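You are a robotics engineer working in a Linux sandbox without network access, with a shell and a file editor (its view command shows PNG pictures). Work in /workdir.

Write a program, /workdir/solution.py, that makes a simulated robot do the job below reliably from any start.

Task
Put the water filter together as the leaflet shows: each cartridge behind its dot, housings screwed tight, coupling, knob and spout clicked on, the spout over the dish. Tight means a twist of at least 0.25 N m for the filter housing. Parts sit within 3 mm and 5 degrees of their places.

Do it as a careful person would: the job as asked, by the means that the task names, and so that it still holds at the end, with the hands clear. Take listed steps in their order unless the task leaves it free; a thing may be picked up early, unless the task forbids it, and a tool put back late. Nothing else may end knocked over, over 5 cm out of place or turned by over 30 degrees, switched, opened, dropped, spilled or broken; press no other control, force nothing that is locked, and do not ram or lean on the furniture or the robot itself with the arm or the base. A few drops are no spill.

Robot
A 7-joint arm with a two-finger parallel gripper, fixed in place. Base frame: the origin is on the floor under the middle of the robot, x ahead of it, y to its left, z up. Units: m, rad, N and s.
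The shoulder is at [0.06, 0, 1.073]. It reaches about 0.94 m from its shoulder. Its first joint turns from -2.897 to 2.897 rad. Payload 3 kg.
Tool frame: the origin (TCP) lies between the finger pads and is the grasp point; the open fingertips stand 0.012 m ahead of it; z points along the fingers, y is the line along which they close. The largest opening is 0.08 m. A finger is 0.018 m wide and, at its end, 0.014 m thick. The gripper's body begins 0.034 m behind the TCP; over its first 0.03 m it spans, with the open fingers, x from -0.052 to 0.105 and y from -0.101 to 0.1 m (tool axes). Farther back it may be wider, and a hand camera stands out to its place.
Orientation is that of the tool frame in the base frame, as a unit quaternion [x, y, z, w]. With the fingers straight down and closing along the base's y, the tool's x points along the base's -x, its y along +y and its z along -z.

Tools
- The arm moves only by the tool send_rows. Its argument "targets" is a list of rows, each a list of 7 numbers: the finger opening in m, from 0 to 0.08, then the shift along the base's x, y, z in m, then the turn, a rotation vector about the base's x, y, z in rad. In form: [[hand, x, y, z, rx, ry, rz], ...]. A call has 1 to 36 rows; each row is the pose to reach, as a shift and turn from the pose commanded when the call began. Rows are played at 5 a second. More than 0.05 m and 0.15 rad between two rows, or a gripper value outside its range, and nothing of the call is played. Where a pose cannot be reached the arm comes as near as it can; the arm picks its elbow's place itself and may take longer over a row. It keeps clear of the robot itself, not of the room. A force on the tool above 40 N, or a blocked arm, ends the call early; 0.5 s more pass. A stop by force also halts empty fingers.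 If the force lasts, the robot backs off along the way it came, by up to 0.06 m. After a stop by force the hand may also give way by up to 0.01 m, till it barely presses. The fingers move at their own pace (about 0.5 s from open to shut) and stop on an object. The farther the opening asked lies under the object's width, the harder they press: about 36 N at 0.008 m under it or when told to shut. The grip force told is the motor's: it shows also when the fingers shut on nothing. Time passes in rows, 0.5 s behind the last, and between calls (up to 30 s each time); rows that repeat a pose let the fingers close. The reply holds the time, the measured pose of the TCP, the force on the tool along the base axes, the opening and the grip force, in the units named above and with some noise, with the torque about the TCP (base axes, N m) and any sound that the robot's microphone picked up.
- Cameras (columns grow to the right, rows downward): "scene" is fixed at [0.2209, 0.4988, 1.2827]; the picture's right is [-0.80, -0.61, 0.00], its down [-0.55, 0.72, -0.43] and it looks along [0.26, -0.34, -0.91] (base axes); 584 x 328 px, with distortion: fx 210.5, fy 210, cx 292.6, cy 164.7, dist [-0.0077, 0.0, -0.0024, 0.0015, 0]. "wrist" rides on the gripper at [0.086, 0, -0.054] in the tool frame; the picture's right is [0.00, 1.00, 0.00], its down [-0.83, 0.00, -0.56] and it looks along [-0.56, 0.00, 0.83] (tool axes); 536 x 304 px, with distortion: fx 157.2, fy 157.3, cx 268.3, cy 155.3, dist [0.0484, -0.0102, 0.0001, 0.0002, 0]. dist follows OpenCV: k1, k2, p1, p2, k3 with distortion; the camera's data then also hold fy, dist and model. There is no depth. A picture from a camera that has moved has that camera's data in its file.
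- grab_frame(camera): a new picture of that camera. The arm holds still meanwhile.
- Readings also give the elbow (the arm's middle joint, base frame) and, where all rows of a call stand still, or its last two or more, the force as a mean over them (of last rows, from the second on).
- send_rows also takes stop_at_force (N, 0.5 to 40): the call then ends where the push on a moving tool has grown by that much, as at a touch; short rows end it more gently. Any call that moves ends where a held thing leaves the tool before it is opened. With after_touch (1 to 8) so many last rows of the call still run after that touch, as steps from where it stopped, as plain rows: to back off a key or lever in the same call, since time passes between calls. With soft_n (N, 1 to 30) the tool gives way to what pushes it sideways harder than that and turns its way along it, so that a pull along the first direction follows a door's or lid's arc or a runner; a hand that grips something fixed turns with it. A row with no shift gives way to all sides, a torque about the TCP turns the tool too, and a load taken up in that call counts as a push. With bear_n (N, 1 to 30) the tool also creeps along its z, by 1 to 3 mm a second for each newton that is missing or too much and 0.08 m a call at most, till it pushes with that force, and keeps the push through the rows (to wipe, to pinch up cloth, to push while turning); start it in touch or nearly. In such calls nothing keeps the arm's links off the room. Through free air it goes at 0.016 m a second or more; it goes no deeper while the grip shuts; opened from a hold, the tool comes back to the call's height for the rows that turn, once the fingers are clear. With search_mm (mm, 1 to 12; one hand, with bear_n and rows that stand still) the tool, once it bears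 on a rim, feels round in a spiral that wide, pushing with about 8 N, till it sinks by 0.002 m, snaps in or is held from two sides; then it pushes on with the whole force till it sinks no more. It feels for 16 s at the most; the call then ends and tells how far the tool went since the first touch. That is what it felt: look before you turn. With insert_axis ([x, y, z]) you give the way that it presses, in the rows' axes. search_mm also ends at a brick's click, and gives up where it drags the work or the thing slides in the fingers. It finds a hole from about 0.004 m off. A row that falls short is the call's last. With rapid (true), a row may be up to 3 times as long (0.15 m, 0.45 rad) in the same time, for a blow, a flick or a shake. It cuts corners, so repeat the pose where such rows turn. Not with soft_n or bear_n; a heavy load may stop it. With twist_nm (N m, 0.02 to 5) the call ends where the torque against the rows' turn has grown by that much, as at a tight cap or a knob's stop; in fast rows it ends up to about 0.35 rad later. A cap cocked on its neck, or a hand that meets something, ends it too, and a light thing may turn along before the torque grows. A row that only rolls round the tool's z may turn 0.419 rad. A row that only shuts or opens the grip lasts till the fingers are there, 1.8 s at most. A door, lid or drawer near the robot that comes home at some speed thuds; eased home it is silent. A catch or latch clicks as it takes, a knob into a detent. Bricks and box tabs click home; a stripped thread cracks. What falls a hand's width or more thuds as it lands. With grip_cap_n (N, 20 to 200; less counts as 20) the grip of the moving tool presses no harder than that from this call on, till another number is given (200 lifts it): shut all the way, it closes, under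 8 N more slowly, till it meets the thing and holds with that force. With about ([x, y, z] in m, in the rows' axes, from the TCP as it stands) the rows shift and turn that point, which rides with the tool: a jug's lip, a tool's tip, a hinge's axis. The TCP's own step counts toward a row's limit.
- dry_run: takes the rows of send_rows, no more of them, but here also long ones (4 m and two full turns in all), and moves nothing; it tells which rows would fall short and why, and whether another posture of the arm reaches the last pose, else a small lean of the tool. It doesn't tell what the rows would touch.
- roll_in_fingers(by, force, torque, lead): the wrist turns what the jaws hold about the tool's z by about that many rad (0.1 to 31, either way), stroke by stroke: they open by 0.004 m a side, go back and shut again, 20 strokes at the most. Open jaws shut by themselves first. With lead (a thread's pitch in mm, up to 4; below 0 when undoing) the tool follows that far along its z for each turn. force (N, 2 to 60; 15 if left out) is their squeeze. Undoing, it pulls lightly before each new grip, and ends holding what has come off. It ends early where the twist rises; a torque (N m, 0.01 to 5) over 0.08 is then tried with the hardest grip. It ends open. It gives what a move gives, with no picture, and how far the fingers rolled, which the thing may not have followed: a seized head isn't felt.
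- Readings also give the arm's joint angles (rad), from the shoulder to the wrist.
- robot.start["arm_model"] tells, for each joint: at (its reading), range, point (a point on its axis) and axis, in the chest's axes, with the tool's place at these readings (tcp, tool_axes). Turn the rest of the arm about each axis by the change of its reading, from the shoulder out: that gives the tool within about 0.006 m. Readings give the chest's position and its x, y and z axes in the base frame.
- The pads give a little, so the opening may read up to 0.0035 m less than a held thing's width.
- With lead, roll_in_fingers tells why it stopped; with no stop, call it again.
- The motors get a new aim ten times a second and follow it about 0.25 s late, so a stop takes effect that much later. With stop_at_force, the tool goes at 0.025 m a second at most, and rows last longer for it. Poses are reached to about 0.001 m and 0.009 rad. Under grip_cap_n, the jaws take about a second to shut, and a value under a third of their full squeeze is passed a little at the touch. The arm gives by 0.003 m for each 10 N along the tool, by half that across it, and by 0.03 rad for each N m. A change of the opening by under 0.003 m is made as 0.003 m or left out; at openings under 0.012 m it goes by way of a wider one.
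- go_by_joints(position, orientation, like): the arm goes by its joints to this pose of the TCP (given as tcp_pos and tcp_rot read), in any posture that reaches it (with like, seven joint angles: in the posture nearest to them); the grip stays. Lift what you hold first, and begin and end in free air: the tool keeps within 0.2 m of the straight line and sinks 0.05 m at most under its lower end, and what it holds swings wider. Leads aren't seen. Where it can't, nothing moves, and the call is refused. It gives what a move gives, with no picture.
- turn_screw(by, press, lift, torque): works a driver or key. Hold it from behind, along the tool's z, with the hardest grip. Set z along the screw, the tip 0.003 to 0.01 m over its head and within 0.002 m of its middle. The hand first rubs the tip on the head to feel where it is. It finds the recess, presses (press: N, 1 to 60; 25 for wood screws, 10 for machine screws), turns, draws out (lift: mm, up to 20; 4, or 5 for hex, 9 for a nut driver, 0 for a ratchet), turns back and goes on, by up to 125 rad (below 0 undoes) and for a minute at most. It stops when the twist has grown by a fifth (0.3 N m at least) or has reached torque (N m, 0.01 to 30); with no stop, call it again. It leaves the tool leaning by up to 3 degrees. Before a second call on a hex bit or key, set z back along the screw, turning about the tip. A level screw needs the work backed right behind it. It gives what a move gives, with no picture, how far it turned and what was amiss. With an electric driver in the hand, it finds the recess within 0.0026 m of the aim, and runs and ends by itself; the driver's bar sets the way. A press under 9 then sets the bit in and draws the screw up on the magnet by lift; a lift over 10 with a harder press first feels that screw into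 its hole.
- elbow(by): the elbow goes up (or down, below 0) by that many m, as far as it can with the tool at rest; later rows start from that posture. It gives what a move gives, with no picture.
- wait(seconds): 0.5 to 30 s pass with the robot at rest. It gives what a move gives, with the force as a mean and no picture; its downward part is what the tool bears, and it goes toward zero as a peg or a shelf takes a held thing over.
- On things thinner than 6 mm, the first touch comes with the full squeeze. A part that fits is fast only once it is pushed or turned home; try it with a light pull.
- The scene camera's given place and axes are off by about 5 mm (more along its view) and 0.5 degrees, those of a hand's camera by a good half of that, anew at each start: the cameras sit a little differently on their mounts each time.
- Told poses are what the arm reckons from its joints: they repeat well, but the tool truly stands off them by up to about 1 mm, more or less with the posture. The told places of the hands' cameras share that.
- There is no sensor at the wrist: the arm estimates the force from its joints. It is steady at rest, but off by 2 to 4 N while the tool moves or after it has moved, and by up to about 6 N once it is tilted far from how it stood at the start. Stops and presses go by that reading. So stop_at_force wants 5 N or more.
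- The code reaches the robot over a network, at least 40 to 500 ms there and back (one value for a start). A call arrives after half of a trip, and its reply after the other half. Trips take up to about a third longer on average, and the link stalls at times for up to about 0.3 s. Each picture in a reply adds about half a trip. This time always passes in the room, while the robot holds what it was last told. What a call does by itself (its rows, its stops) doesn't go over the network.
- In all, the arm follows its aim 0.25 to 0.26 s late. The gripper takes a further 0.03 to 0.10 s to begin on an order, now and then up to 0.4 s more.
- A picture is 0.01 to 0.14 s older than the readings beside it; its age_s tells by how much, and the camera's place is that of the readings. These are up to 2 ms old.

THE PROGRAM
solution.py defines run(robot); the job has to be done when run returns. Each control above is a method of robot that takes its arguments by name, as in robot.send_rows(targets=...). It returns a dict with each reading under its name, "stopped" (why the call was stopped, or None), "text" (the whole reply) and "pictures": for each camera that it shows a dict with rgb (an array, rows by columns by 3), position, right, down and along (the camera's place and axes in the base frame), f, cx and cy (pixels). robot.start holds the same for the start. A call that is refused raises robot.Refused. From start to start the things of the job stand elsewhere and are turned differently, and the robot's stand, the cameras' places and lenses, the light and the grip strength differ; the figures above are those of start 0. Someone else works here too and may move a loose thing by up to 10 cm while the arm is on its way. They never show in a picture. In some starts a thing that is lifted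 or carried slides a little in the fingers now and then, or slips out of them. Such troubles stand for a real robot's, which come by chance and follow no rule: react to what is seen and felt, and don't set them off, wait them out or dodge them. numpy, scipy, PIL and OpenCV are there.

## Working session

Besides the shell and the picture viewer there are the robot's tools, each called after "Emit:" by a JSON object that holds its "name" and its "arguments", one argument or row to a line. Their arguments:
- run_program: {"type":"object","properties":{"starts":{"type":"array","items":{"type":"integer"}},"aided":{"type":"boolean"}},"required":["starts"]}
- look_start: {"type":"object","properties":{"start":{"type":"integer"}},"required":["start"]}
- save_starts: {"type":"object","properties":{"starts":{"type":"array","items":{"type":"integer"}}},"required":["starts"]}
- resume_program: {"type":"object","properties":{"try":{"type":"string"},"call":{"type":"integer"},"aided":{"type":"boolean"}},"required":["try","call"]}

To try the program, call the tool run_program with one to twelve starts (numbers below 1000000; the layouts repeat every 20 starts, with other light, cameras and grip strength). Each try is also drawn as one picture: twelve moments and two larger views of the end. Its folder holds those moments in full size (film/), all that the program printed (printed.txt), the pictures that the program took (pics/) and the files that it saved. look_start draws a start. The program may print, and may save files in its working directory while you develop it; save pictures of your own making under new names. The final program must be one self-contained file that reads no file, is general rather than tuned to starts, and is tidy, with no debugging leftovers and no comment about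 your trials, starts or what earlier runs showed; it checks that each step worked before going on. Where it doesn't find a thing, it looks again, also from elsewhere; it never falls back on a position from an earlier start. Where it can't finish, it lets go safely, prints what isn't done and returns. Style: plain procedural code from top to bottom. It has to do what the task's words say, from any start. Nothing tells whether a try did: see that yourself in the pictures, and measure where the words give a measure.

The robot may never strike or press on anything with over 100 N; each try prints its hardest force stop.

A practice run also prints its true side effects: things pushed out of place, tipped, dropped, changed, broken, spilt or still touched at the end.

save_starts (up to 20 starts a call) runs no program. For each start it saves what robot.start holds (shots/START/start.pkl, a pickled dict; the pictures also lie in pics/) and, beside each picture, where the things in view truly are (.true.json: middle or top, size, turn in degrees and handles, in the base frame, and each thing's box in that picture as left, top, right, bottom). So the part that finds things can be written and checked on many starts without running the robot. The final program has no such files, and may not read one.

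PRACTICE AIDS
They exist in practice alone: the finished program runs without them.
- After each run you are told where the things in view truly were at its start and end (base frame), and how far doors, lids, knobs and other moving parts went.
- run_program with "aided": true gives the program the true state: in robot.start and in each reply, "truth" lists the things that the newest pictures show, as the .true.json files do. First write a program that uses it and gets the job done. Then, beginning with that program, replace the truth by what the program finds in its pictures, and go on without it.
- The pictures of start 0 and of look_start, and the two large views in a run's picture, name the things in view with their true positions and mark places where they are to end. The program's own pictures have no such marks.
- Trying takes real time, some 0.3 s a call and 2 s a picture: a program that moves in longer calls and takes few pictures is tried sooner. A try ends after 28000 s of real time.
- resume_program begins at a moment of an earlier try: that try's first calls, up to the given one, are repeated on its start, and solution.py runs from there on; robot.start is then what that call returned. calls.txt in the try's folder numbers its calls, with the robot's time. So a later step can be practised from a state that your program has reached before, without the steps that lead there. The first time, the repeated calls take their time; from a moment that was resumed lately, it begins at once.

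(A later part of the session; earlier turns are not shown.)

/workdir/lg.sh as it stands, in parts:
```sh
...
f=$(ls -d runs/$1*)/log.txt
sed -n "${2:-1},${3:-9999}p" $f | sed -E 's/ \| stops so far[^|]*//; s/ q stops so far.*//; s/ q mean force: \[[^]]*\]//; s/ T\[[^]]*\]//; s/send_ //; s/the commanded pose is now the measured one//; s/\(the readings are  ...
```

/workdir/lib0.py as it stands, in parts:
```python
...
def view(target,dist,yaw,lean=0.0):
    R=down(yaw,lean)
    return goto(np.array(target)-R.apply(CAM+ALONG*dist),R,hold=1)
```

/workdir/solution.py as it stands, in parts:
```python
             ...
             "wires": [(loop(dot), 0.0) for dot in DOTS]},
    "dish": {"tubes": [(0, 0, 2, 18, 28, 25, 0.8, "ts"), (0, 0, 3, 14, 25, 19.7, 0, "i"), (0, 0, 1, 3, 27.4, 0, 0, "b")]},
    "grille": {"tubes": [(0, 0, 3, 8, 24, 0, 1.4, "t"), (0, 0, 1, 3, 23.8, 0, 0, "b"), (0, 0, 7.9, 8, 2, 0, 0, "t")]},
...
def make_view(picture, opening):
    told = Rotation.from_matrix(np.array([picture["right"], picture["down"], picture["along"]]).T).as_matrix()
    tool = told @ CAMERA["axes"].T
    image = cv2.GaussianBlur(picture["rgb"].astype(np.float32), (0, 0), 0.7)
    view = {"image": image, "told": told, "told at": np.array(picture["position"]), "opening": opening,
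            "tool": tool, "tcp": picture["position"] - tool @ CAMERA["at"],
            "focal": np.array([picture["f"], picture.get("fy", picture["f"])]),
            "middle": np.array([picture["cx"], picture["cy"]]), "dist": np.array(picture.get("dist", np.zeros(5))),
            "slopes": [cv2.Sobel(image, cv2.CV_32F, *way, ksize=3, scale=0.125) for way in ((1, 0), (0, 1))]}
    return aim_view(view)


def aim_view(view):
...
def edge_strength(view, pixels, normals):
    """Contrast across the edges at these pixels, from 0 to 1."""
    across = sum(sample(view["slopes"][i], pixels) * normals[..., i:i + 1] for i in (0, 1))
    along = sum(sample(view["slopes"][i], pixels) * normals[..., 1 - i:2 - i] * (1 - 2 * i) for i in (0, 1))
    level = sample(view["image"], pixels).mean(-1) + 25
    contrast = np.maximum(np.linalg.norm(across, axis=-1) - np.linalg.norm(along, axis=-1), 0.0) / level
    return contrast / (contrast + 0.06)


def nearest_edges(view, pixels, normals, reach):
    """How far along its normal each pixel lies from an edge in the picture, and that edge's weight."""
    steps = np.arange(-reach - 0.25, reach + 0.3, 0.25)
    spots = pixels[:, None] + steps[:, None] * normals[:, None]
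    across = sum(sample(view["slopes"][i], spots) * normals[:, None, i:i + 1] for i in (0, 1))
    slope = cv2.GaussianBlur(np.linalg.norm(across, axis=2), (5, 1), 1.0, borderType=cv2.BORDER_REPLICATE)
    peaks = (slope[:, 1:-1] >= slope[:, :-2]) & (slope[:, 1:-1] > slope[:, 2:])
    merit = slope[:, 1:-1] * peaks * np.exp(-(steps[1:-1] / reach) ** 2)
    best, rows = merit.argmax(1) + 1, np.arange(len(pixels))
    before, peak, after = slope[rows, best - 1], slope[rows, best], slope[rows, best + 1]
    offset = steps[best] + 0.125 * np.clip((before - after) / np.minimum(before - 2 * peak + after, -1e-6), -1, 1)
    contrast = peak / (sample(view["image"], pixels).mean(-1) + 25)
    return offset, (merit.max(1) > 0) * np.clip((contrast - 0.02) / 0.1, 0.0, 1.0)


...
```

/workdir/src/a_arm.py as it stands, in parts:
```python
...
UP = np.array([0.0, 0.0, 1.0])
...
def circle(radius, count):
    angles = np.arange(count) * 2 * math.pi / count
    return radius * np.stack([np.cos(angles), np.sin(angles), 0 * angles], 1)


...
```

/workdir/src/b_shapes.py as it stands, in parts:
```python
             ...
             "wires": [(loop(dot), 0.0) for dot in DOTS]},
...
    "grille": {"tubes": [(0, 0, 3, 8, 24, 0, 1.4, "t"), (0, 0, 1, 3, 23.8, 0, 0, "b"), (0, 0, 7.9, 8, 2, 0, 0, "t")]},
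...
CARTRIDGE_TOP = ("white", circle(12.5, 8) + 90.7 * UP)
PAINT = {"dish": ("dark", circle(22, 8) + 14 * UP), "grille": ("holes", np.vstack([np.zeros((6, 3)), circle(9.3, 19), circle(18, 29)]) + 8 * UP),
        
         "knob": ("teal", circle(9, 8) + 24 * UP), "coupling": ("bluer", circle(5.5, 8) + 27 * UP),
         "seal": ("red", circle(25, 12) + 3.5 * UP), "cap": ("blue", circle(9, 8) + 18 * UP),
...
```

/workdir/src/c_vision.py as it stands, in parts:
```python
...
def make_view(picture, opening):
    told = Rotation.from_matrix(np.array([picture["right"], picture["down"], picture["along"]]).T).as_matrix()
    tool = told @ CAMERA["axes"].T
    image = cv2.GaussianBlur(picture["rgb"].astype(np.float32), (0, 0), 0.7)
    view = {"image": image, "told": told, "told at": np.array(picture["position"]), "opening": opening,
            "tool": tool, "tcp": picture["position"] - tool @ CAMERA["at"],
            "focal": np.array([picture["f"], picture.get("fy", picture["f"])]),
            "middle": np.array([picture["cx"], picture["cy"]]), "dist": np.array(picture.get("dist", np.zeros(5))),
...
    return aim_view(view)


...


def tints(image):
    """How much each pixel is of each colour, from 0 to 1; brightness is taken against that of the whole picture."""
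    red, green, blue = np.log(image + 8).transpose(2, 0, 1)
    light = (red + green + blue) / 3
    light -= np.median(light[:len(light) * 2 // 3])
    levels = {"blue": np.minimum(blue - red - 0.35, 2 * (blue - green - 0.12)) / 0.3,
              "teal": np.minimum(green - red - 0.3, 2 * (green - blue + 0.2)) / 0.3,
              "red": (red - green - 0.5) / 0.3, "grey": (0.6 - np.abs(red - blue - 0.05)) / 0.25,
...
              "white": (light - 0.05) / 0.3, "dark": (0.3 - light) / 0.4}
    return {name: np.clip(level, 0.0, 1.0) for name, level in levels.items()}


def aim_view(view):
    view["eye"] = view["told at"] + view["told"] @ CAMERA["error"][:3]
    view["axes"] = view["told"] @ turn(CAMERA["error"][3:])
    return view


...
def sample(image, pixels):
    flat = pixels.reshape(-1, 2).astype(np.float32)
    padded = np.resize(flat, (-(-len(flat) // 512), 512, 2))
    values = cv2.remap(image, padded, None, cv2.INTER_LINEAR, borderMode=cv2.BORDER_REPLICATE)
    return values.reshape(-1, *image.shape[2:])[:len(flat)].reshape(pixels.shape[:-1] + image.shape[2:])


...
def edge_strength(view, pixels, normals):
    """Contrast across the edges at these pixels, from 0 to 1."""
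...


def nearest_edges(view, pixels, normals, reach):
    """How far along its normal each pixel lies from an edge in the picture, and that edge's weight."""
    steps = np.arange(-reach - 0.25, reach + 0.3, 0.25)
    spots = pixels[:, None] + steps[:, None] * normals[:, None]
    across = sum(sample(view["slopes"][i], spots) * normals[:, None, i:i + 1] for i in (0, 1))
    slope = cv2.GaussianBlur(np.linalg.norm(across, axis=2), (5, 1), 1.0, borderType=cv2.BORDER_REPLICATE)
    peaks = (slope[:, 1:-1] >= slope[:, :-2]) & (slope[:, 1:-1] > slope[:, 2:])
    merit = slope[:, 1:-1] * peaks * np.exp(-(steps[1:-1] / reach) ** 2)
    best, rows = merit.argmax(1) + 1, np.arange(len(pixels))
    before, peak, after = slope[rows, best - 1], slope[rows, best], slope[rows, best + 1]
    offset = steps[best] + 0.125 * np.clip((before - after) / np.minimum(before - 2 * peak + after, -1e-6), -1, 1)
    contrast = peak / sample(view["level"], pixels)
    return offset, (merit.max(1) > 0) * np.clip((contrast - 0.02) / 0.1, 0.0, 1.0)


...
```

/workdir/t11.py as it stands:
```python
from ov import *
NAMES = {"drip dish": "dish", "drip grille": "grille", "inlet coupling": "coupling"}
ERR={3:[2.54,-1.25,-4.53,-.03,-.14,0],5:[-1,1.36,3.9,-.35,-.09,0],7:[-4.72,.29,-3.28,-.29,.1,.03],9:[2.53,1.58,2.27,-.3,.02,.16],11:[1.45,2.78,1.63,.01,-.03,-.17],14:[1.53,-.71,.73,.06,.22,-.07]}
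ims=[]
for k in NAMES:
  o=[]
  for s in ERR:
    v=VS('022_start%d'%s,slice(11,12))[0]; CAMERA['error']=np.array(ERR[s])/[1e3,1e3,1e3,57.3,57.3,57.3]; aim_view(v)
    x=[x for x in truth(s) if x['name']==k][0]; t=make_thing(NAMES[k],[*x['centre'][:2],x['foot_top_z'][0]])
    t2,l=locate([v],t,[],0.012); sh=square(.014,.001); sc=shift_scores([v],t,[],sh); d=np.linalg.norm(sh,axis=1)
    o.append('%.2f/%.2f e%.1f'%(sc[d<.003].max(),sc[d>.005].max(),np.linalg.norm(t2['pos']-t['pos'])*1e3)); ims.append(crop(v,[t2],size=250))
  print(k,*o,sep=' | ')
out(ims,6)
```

View /workdir/v/a.png

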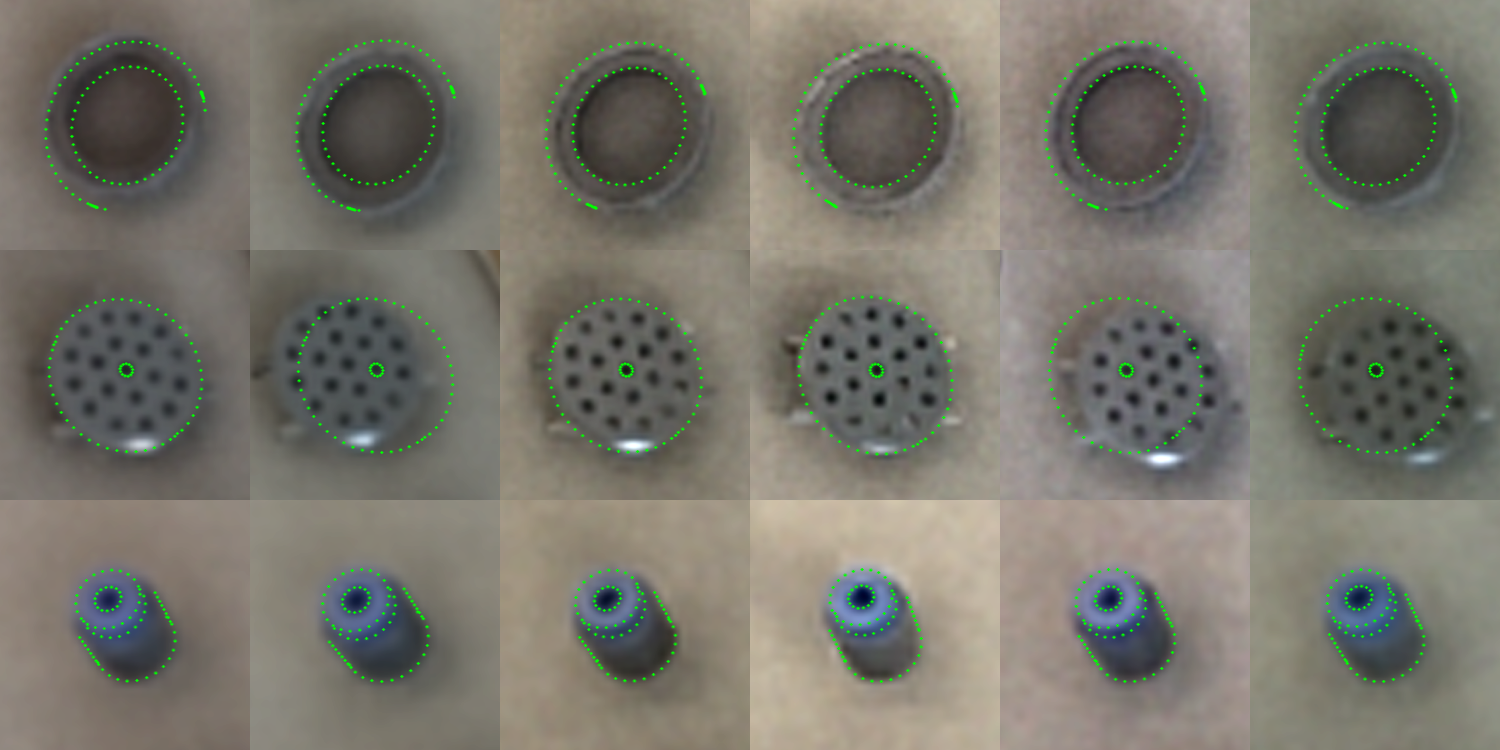

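```bash
cd /workdir; python - <<'E'
s=open('src/c_vision.py').read()
s=s.replace('''            "slopes": [cv2.Sobel(image, cv2.CV_32F, *way, ksize=3, scale=0.125) for way in ((1, 0), (0, 1))]}
    view["tints"] = tints(image)
    return aim_view(view)
''','''            "slopes": slopes(image), "crisp": slopes(image - 0.9 * cv2.GaussianBlur(image, (0, 0), 3.0)),
            "level": image.mean(2) + 25, "tints": tints(image)}
    return aim_view(view)


def slopes(image):
    return [cv2.Sobel(image, cv2.CV_32F, *way, ksize=3, scale=0.125) for way in ((1, 0), (0, 1))]
''')
s=s.replace('''    across = sum(sample(view["slopes"][i], pixels) * normals[..., i:i + 1] for i in (0, 1))
    along = sum(sample(view["slopes"][i], pixels) * normals[..., 1 - i:2 - i] * (1 - 2 * i) for i in (0, 1))
    level = sample(view["image"], pixels).mean(-1) + 25
    contrast = np.maximum(np.linalg.norm(across, axis=-1) - np.linalg.norm(along, axis=-1), 0.0) / level
    return contrast / (contrast + 0.06)
''','''    right, down = (sample(slope, pixels) for slope in view["crisp"])
    across = np.linalg.norm(right * normals[:, :1] + down * normals[:, 1:], axis=-1)
    along = np.linalg.norm(right * normals[:, 1:] - down * normals[:, :1], axis=-1)
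    contrast = np.maximum(across - along, 0.0) / sample(view["level"], pixels)
    return contrast / (contrast + 0.03)
''').replace('peak / (sample(view["image"], pixels).mean(-1) + 25)','peak / sample(view["level"], pixels)')
s=s.replace('''              "white": (light''','''              "bluer": (blue - red - cv2.GaussianBlur(blue - red, (0, 0), 18) - 0.12) / 0.25,
              "holes": (cv2.morphologyEx(light, cv2.MORPH_BLACKHAT, np.ones((9, 9))) - 0.05) / 0.2,
              "white": (light''')
open('src/c_vision.py','w').write(s)
s=open('src/b_shapes.py').read()
s=s.replace('''"dish": {"tubes": [(0, 0, 2, 18, 28, 25, 0.8, "ts"), (0, 0, 3, 14, 25, 19.7, 0, "i"), (0, 0, 1, 3, 27.4, 0, 0, "b")]},''','''"dish": {"tubes": [(0, 0, 1.5, 17.7, 27.8, 25.3, 0, "tbs"), (0, 0, 3, 14, 25.3, 19.7, 0, "i")]},''')
s=s.replace('''"grille": ("grey", circle(14, 8) + 8 * UP),''','''"grille": ("holes", np.vstack([np.zeros((6, 3)), circle(9.3, 19), circle(18, 29)]) + 8 * UP),\n        ''').replace('"coupling": ("blue"','"coupling": ("bluer"')
open('src/b_shapes.py','w').write(s)
E
python t11.py; sed -i 's/for sub in (.*):/for sub in ([0,1,2,4],):/; s/lf,sc=find_leaflet.*/o=[]/' t10.py; python t10.py | sed 's/ e99.0//g'
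```

```text
drip dish | 0.38/0.39 e5.3 | 0.42/0.38 e4.4 | 0.42/0.39 e0.8 | 0.46/0.38 e1.2 | 0.45/0.36 e1.8 | 0.40/0.39 e5.3
drip grille | 0.36/0.27 e1.0 | 0.33/0.24 e0.9 | 0.32/0.25 e0.5 | 0.36/0.24 e1.0 | 0.38/0.28 e1.6 | 0.33/0.23 e0.5
inlet coupling | 0.66/0.50 e0.7 | 0.68/0.46 e0.9 | 0.68/0.49 e0.5 | 0.72/0.54 e2.4 | 0.71/0.44 e1.1 | 0.68/0.52 e0.6
3 [ 2.14 -0.68 -4.42  0.14  0.02 -0.13] 0.63 [ 0.5 -2. ]
    sea 0.53/0.24 e1.6 | sea 0.50/0.21 e1.3 | sea 0.60/0.20 e0.9 | car 0.64/0.25 e1.1 | cer 0.57/0.37 e1.8 | sed 0.56/0.27 e0.8 | hou 0.44/0.27 e1.5 | hou 0.49/0.22 e1.3 | hou 0.51/0.20 e2.5 | dis 0.40/0.27 e5.1 | gri 0.37/0.20 e1.3 | kno 0.65/0.37 | cou 0.65/0.39 e1.5 | cap 0.66/0.22 e2.0 | cap 0.65/0.25 e1.3 | cap 0.67/0.13 e1.2 | spo 0.53/0.34
5 [-1.09  1.63  3.91 -0.29 -0.   -0.17] 0.65 [-0.4 -2.4]
    sea 0.48/0.24 e0.9 | sea 0.53/0.26 e1.6 | sea 0.61/0.23 e0.8 | car 0.62/0.35 e1.1 | cer 0.58/0.23 e0.9 | sed 0.56/0.34 e1.2 | hou 0.43/0.26 e0.9 | hou 0.52/0.25 e1.1 | hou 0.50/0.18 e1.3 | dis 0.42/0.21 e4.2 | gri 0.33/0.19 e0.6 | kno 0.65/0.30 | cou 0.67/0.34 e0.5 | cap 0.67/0.13 e1.4 | cap 0.66/0.27 e1.0 | cap 0.68/0.15 e0.4 | spo 0.53/0.35
7 [-4.92  0.35 -3.19 -0.26  0.15  0.06] 0.66 [-0.2 -1.7]
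    sea 0.51/0.25 e1.1 | sea 0.57/0.26 e0.3 | sea 0.66/0.25 e1.6 | car 0.66/0.33 e1.0 | cer 0.59/0.22 e0.9 | sed 0.59/0.32 e0.9 | hou 0.46/0.28 e0.8 | hou 0.54/0.27 e0.6 | hou 0.52/0.20 e0.8 | dis 0.39/0.27 e3.9 | gri 0.33/0.28 e0.4 | kno 0.69/0.19 | cou 0.68/0.37 e0.4 | cap 0.67/0.12 e0.7 | cap 0.66/0.13 e0.3 | cap 0.68/0.16 e0.2 | spo 0.53/0.41
9 [ 2.62  1.53  2.08 -0.31 -0.02  0.18] 0.66 [ 0.5 -2.7]
    sea 0.60/0.25 e2.6 | sea 0.54/0.26 e2.6 | sea 0.64/0.32 e2.0 | car 0.60/0.32 e2.7 | cer 0.59/0.24 e2.0 | sed 0.51/0.31 e2.1 | hou 0.45/0.29 e2.3 | hou 0.47/0.29 e2.6 | hou 0.49/0.21 e2.5 | dis 0.46/0.24 e1.2 | gri 0.38/0.24 e1.1 | kno 0.67/0.18 | cou 0.71/0.36 e2.5 | cap 0.68/0.15 e1.7 | cap 0.48/0.16 e1.4 | cap 0.69/0.14 e0.7 | spo 0.53/0.49
11 [ 1.41  2.75  1.59  0.02 -0.11 -0.  ] 0.66 [ 0.8 -1.8]
    sea 0.54/0.22 e1.8 | sea 0.51/0.23 e2.2 | sea 0.61/0.26 e1.9 | car 0.60/0.33 e1.4 | cer 0.60/0.31 e1.0 | sed 0.62/0.21 e1.5 | hou 0.46/0.34 e0.6 | hou 0.49/0.25 e0.8 | hou 0.52/0.24 e1.3 | dis 0.42/0.26 e1.8 | gri 0.39/0.20 e1.3 | kno 0.63/0.18 | cou 0.71/0.31 e0.8 | cap 0.66/0.14 e0.5 | cap 0.68/0.15 e0.7 | cap 0.69/0.14 e0.4 | spo 0.53/0.38
14 [ 1.4  -0.47  0.75  0.12  0.3  -0.19] 0.64 [-0.5 -1.2]
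    sea 0.53/0.21 e2.1 | sea 0.47/0.26 e1.5 | sea 0.62/0.21 e0.6 | car 0.56/0.32 e1.6 | cer 0.57/0.28 e1.5 | sed 0.55/0.28 e0.6 | hou 0.43/0.23 e1.2 | hou 0.53/0.20 e1.9 | hou 0.54/0.20 e2.2 | dis 0.40/0.25 e5.2 | gri 0.32/0.15 e0.5 | kno 0.66/0.45 | cou 0.66/0.45 e1.0 | cap 0.67/0.18 e1.1 | cap 0.66/0.26 e1.3 | cap 0.65/0.13 e0.9 | spo 0.50/0.44
```

```bash
cd /workdir; sed -i 's/(0, 0, 3, 14, 25.3, 19.7, 0, "i")\]/(0, 0, 3, 14, 25.3, 19.7, 0, "i"), (0, 0, 0, 3, 19.7, 0, 0, "t")]/; s/(0, 0, 1.5, 17.7, 27.8, 25.3, 0, "tbs")/(0, 0, 1.5, 17.7, 27.8, 25.3, 0, "tibs")/' src/b_shapes.py; python t11.py | head -1; grep -E "== place|left|expect|snap|stop_at|bear" runs/006_start0/printed.txt | sed -E 's/ \| stops so far[^|]*//; s/ T\[[^]]*\]//; s/mean force: \[[^]]*\]//' | cut -c1-200 | head -48; grep -h -iE "roll_|stopped" runs/018_start0/printed.txt | cut -c1-420 | head -5
```

```text
drip dish | 0.43/0.42 e5.0 | 0.45/0.37 e3.7 | 0.45/0.40 e0.9 | 0.45/0.39 e1.3 | 0.47/0.37 e1.3 | 0.45/0.40 e4.8
#7 send_ {'stop_at_force': 8} t14 p[0.3935, -0.118, 0.7437] F[-0.6, -0.4, -2.7] w0.074 q 
== place dish
    expect z 0.7457
#19 send_ {'stop_at_force': 6} t33 p[0.4265, 0.0131, 0.751] F[-1.7, 1.9, -2.3] w0.0547 q stopped in row 4: the force on the tool changed by as much as was asked; the commanded pose now lies on the row
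    left 5.328
#32 send_ {'stop_at_force': 8} t56 p[0.4575, -0.2608, 0.7409] F[-2.0, 0.5, -2.8] w0.0487 q 
== place knob
    expect z 0.767
#44 send_ {'stop_at_force': 6} t79 p[0.4848, 0.0159, 0.7685] F[-1.1, 1.5, 1.5] w0.0309 q  | stopped in row 9: the force on the tool changed by as much as was asked; the commanded pose now lies on the 
    left 1.531
#45 send_ {'bear_n': 9.333333333333334} t81 p[0.4845, 0.0158, 0.7678] F[-5.1, 1.5, 9.1] w0.0309 q 
    left 0.8313
#46 send_ {'bear_n': 18.666666666666668} t84 p[0.4843, 0.0159, 0.7662] F[-8.0, 1.2, 18.4] w0.0309 q  | heard: snap
    left -0.7687
#47 send_ {'bear_n': 28.0} t86 p[0.4848, 0.0158, 0.7649] F[-11.6, 1.6, 27.8] w0.0307 q 
    left -2.069
    left -2.069
    left -2.069
    left -2.069
#63 send_ {'stop_at_force': 8} t113 p[0.4729, -0.11, 0.7409] F[-2.4, -0.7, -0.2] w0.0377 q 
== place coupling
    expect z 0.7672
#75 send_ {'stop_at_force': 6} t133 p[0.486, 0.2882, 0.7772] F[-0.8, 4.5, -0.3] w0.0181 q stopped in row 5: the force on the tool changed by as much as was asked; the commanded pose now lies on the ro
    left 10.03
#76 send_ {'bear_n': 9.333333333333334} t136 p[0.4861, 0.2882, 0.7721] F[-6.1, 4.0, 9.2] w0.0181 q 
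    left 4.933
#77 send_ {'bear_n': 18.666666666666668} t138 p[0.4861, 0.2882, 0.7669] F[-8.0, 1.8, 18.0] w0.0181 q  | heard: snap
    left -0.2672
#78 send_ {'bear_n': 28.0} t141 p[0.4861, 0.2882, 0.7669] F[-10.9, -0.2, 27.8] w0.0181 q 
    left -0.2672
    left -0.2672
    left -0.2672
    left -0.2672
#94 send_ {'stop_at_force': 8} t169 p[0.3819, -0.238, 0.7464] F[-1.2, 2.4, -0.6] w0.0662 q 
== place grille
    expect z 0.7546
#106 send_ {'stop_at_force': 6} t190 p[0.4293, 0.0114, 0.7598] F[-4.4, 2.3, 0.7] w0.0463 q stopped in row 4: the force on the tool changed by as much as was asked; the commanded pose now lies on the r
    left 5.165
#118 send_ {'stop_at_force': 8} t209 p[0.2929, 0.469, 0.7446] F[-2.8, -0.7, -1.6] w0.0723 q 
== place seal 2
    expect z 0.7626
#129 send_ {'stop_at_force': 6} t229 p[0.496, 0.1601, 0.7626] F[-2.7, 0.6, -1.2] w0.0499 q stopped in row 10: the force on the tool changed by as much as was asked; the commanded pose now lies on the 
    left 0.03293
#141 send_ {'stop_at_force': 8} t247 p[0.3764, 0.5466, 0.8038] F[-1.2, -0.4, -0.4] w0.0539 q 
== place carbon
    expect z 0.8294
#152 send_ {'stop_at_force': 6} t267 p[0.4959, 0.1583, 0.8295] F[-1.1, 0.5, -1.8] w0.0352 q stopped in row 10: the force on the tool changed by as much as was asked; the commanded pose now lies on the
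    left 0.1332
3 (0.0, (0, 0, 0), {'bear_n': 8, 'twist_nm': 0.4}) t393 [0.4963, 0.157, 0.8867] [-3.6, 0.0, 0.4] T -0.04 w 0.0355 35.6 [('r base', [0.465, 0.142, 0.744], '', -86.0, 0), ('g seal', [0.497, 0.157, 0.752], [0.054, 0.054, 0.004], -29.0, 0), ('ousing', [0.496, 0.157, 0.827], '', -155.0, 0)] stopped in row 8: the force on the tool passed its limit at 58 N (the readings are from after the stop); the commanded pose is now th
5 roll t472 [0.4967, 0.1576, 0.8812] [-1.5, -0.3, -2.0] T -0.06 w 0.0541 0.0 [('r base', [0.465, 0.142, 0.744], '', -87.0, 0), ('g seal', [0.497, 0.157, 0.752], [0.054, 0.054, 0.004], -29.0, 0), ('ousing', [0.496, 0.157, 0.82], '', 132.0, 0)] fingers rolled: 10.437 | strokes: 6 | stopped: the twist at the wrist rose to the torque asked for
stopped: the twist at the wrist rose to the torque asked for
```

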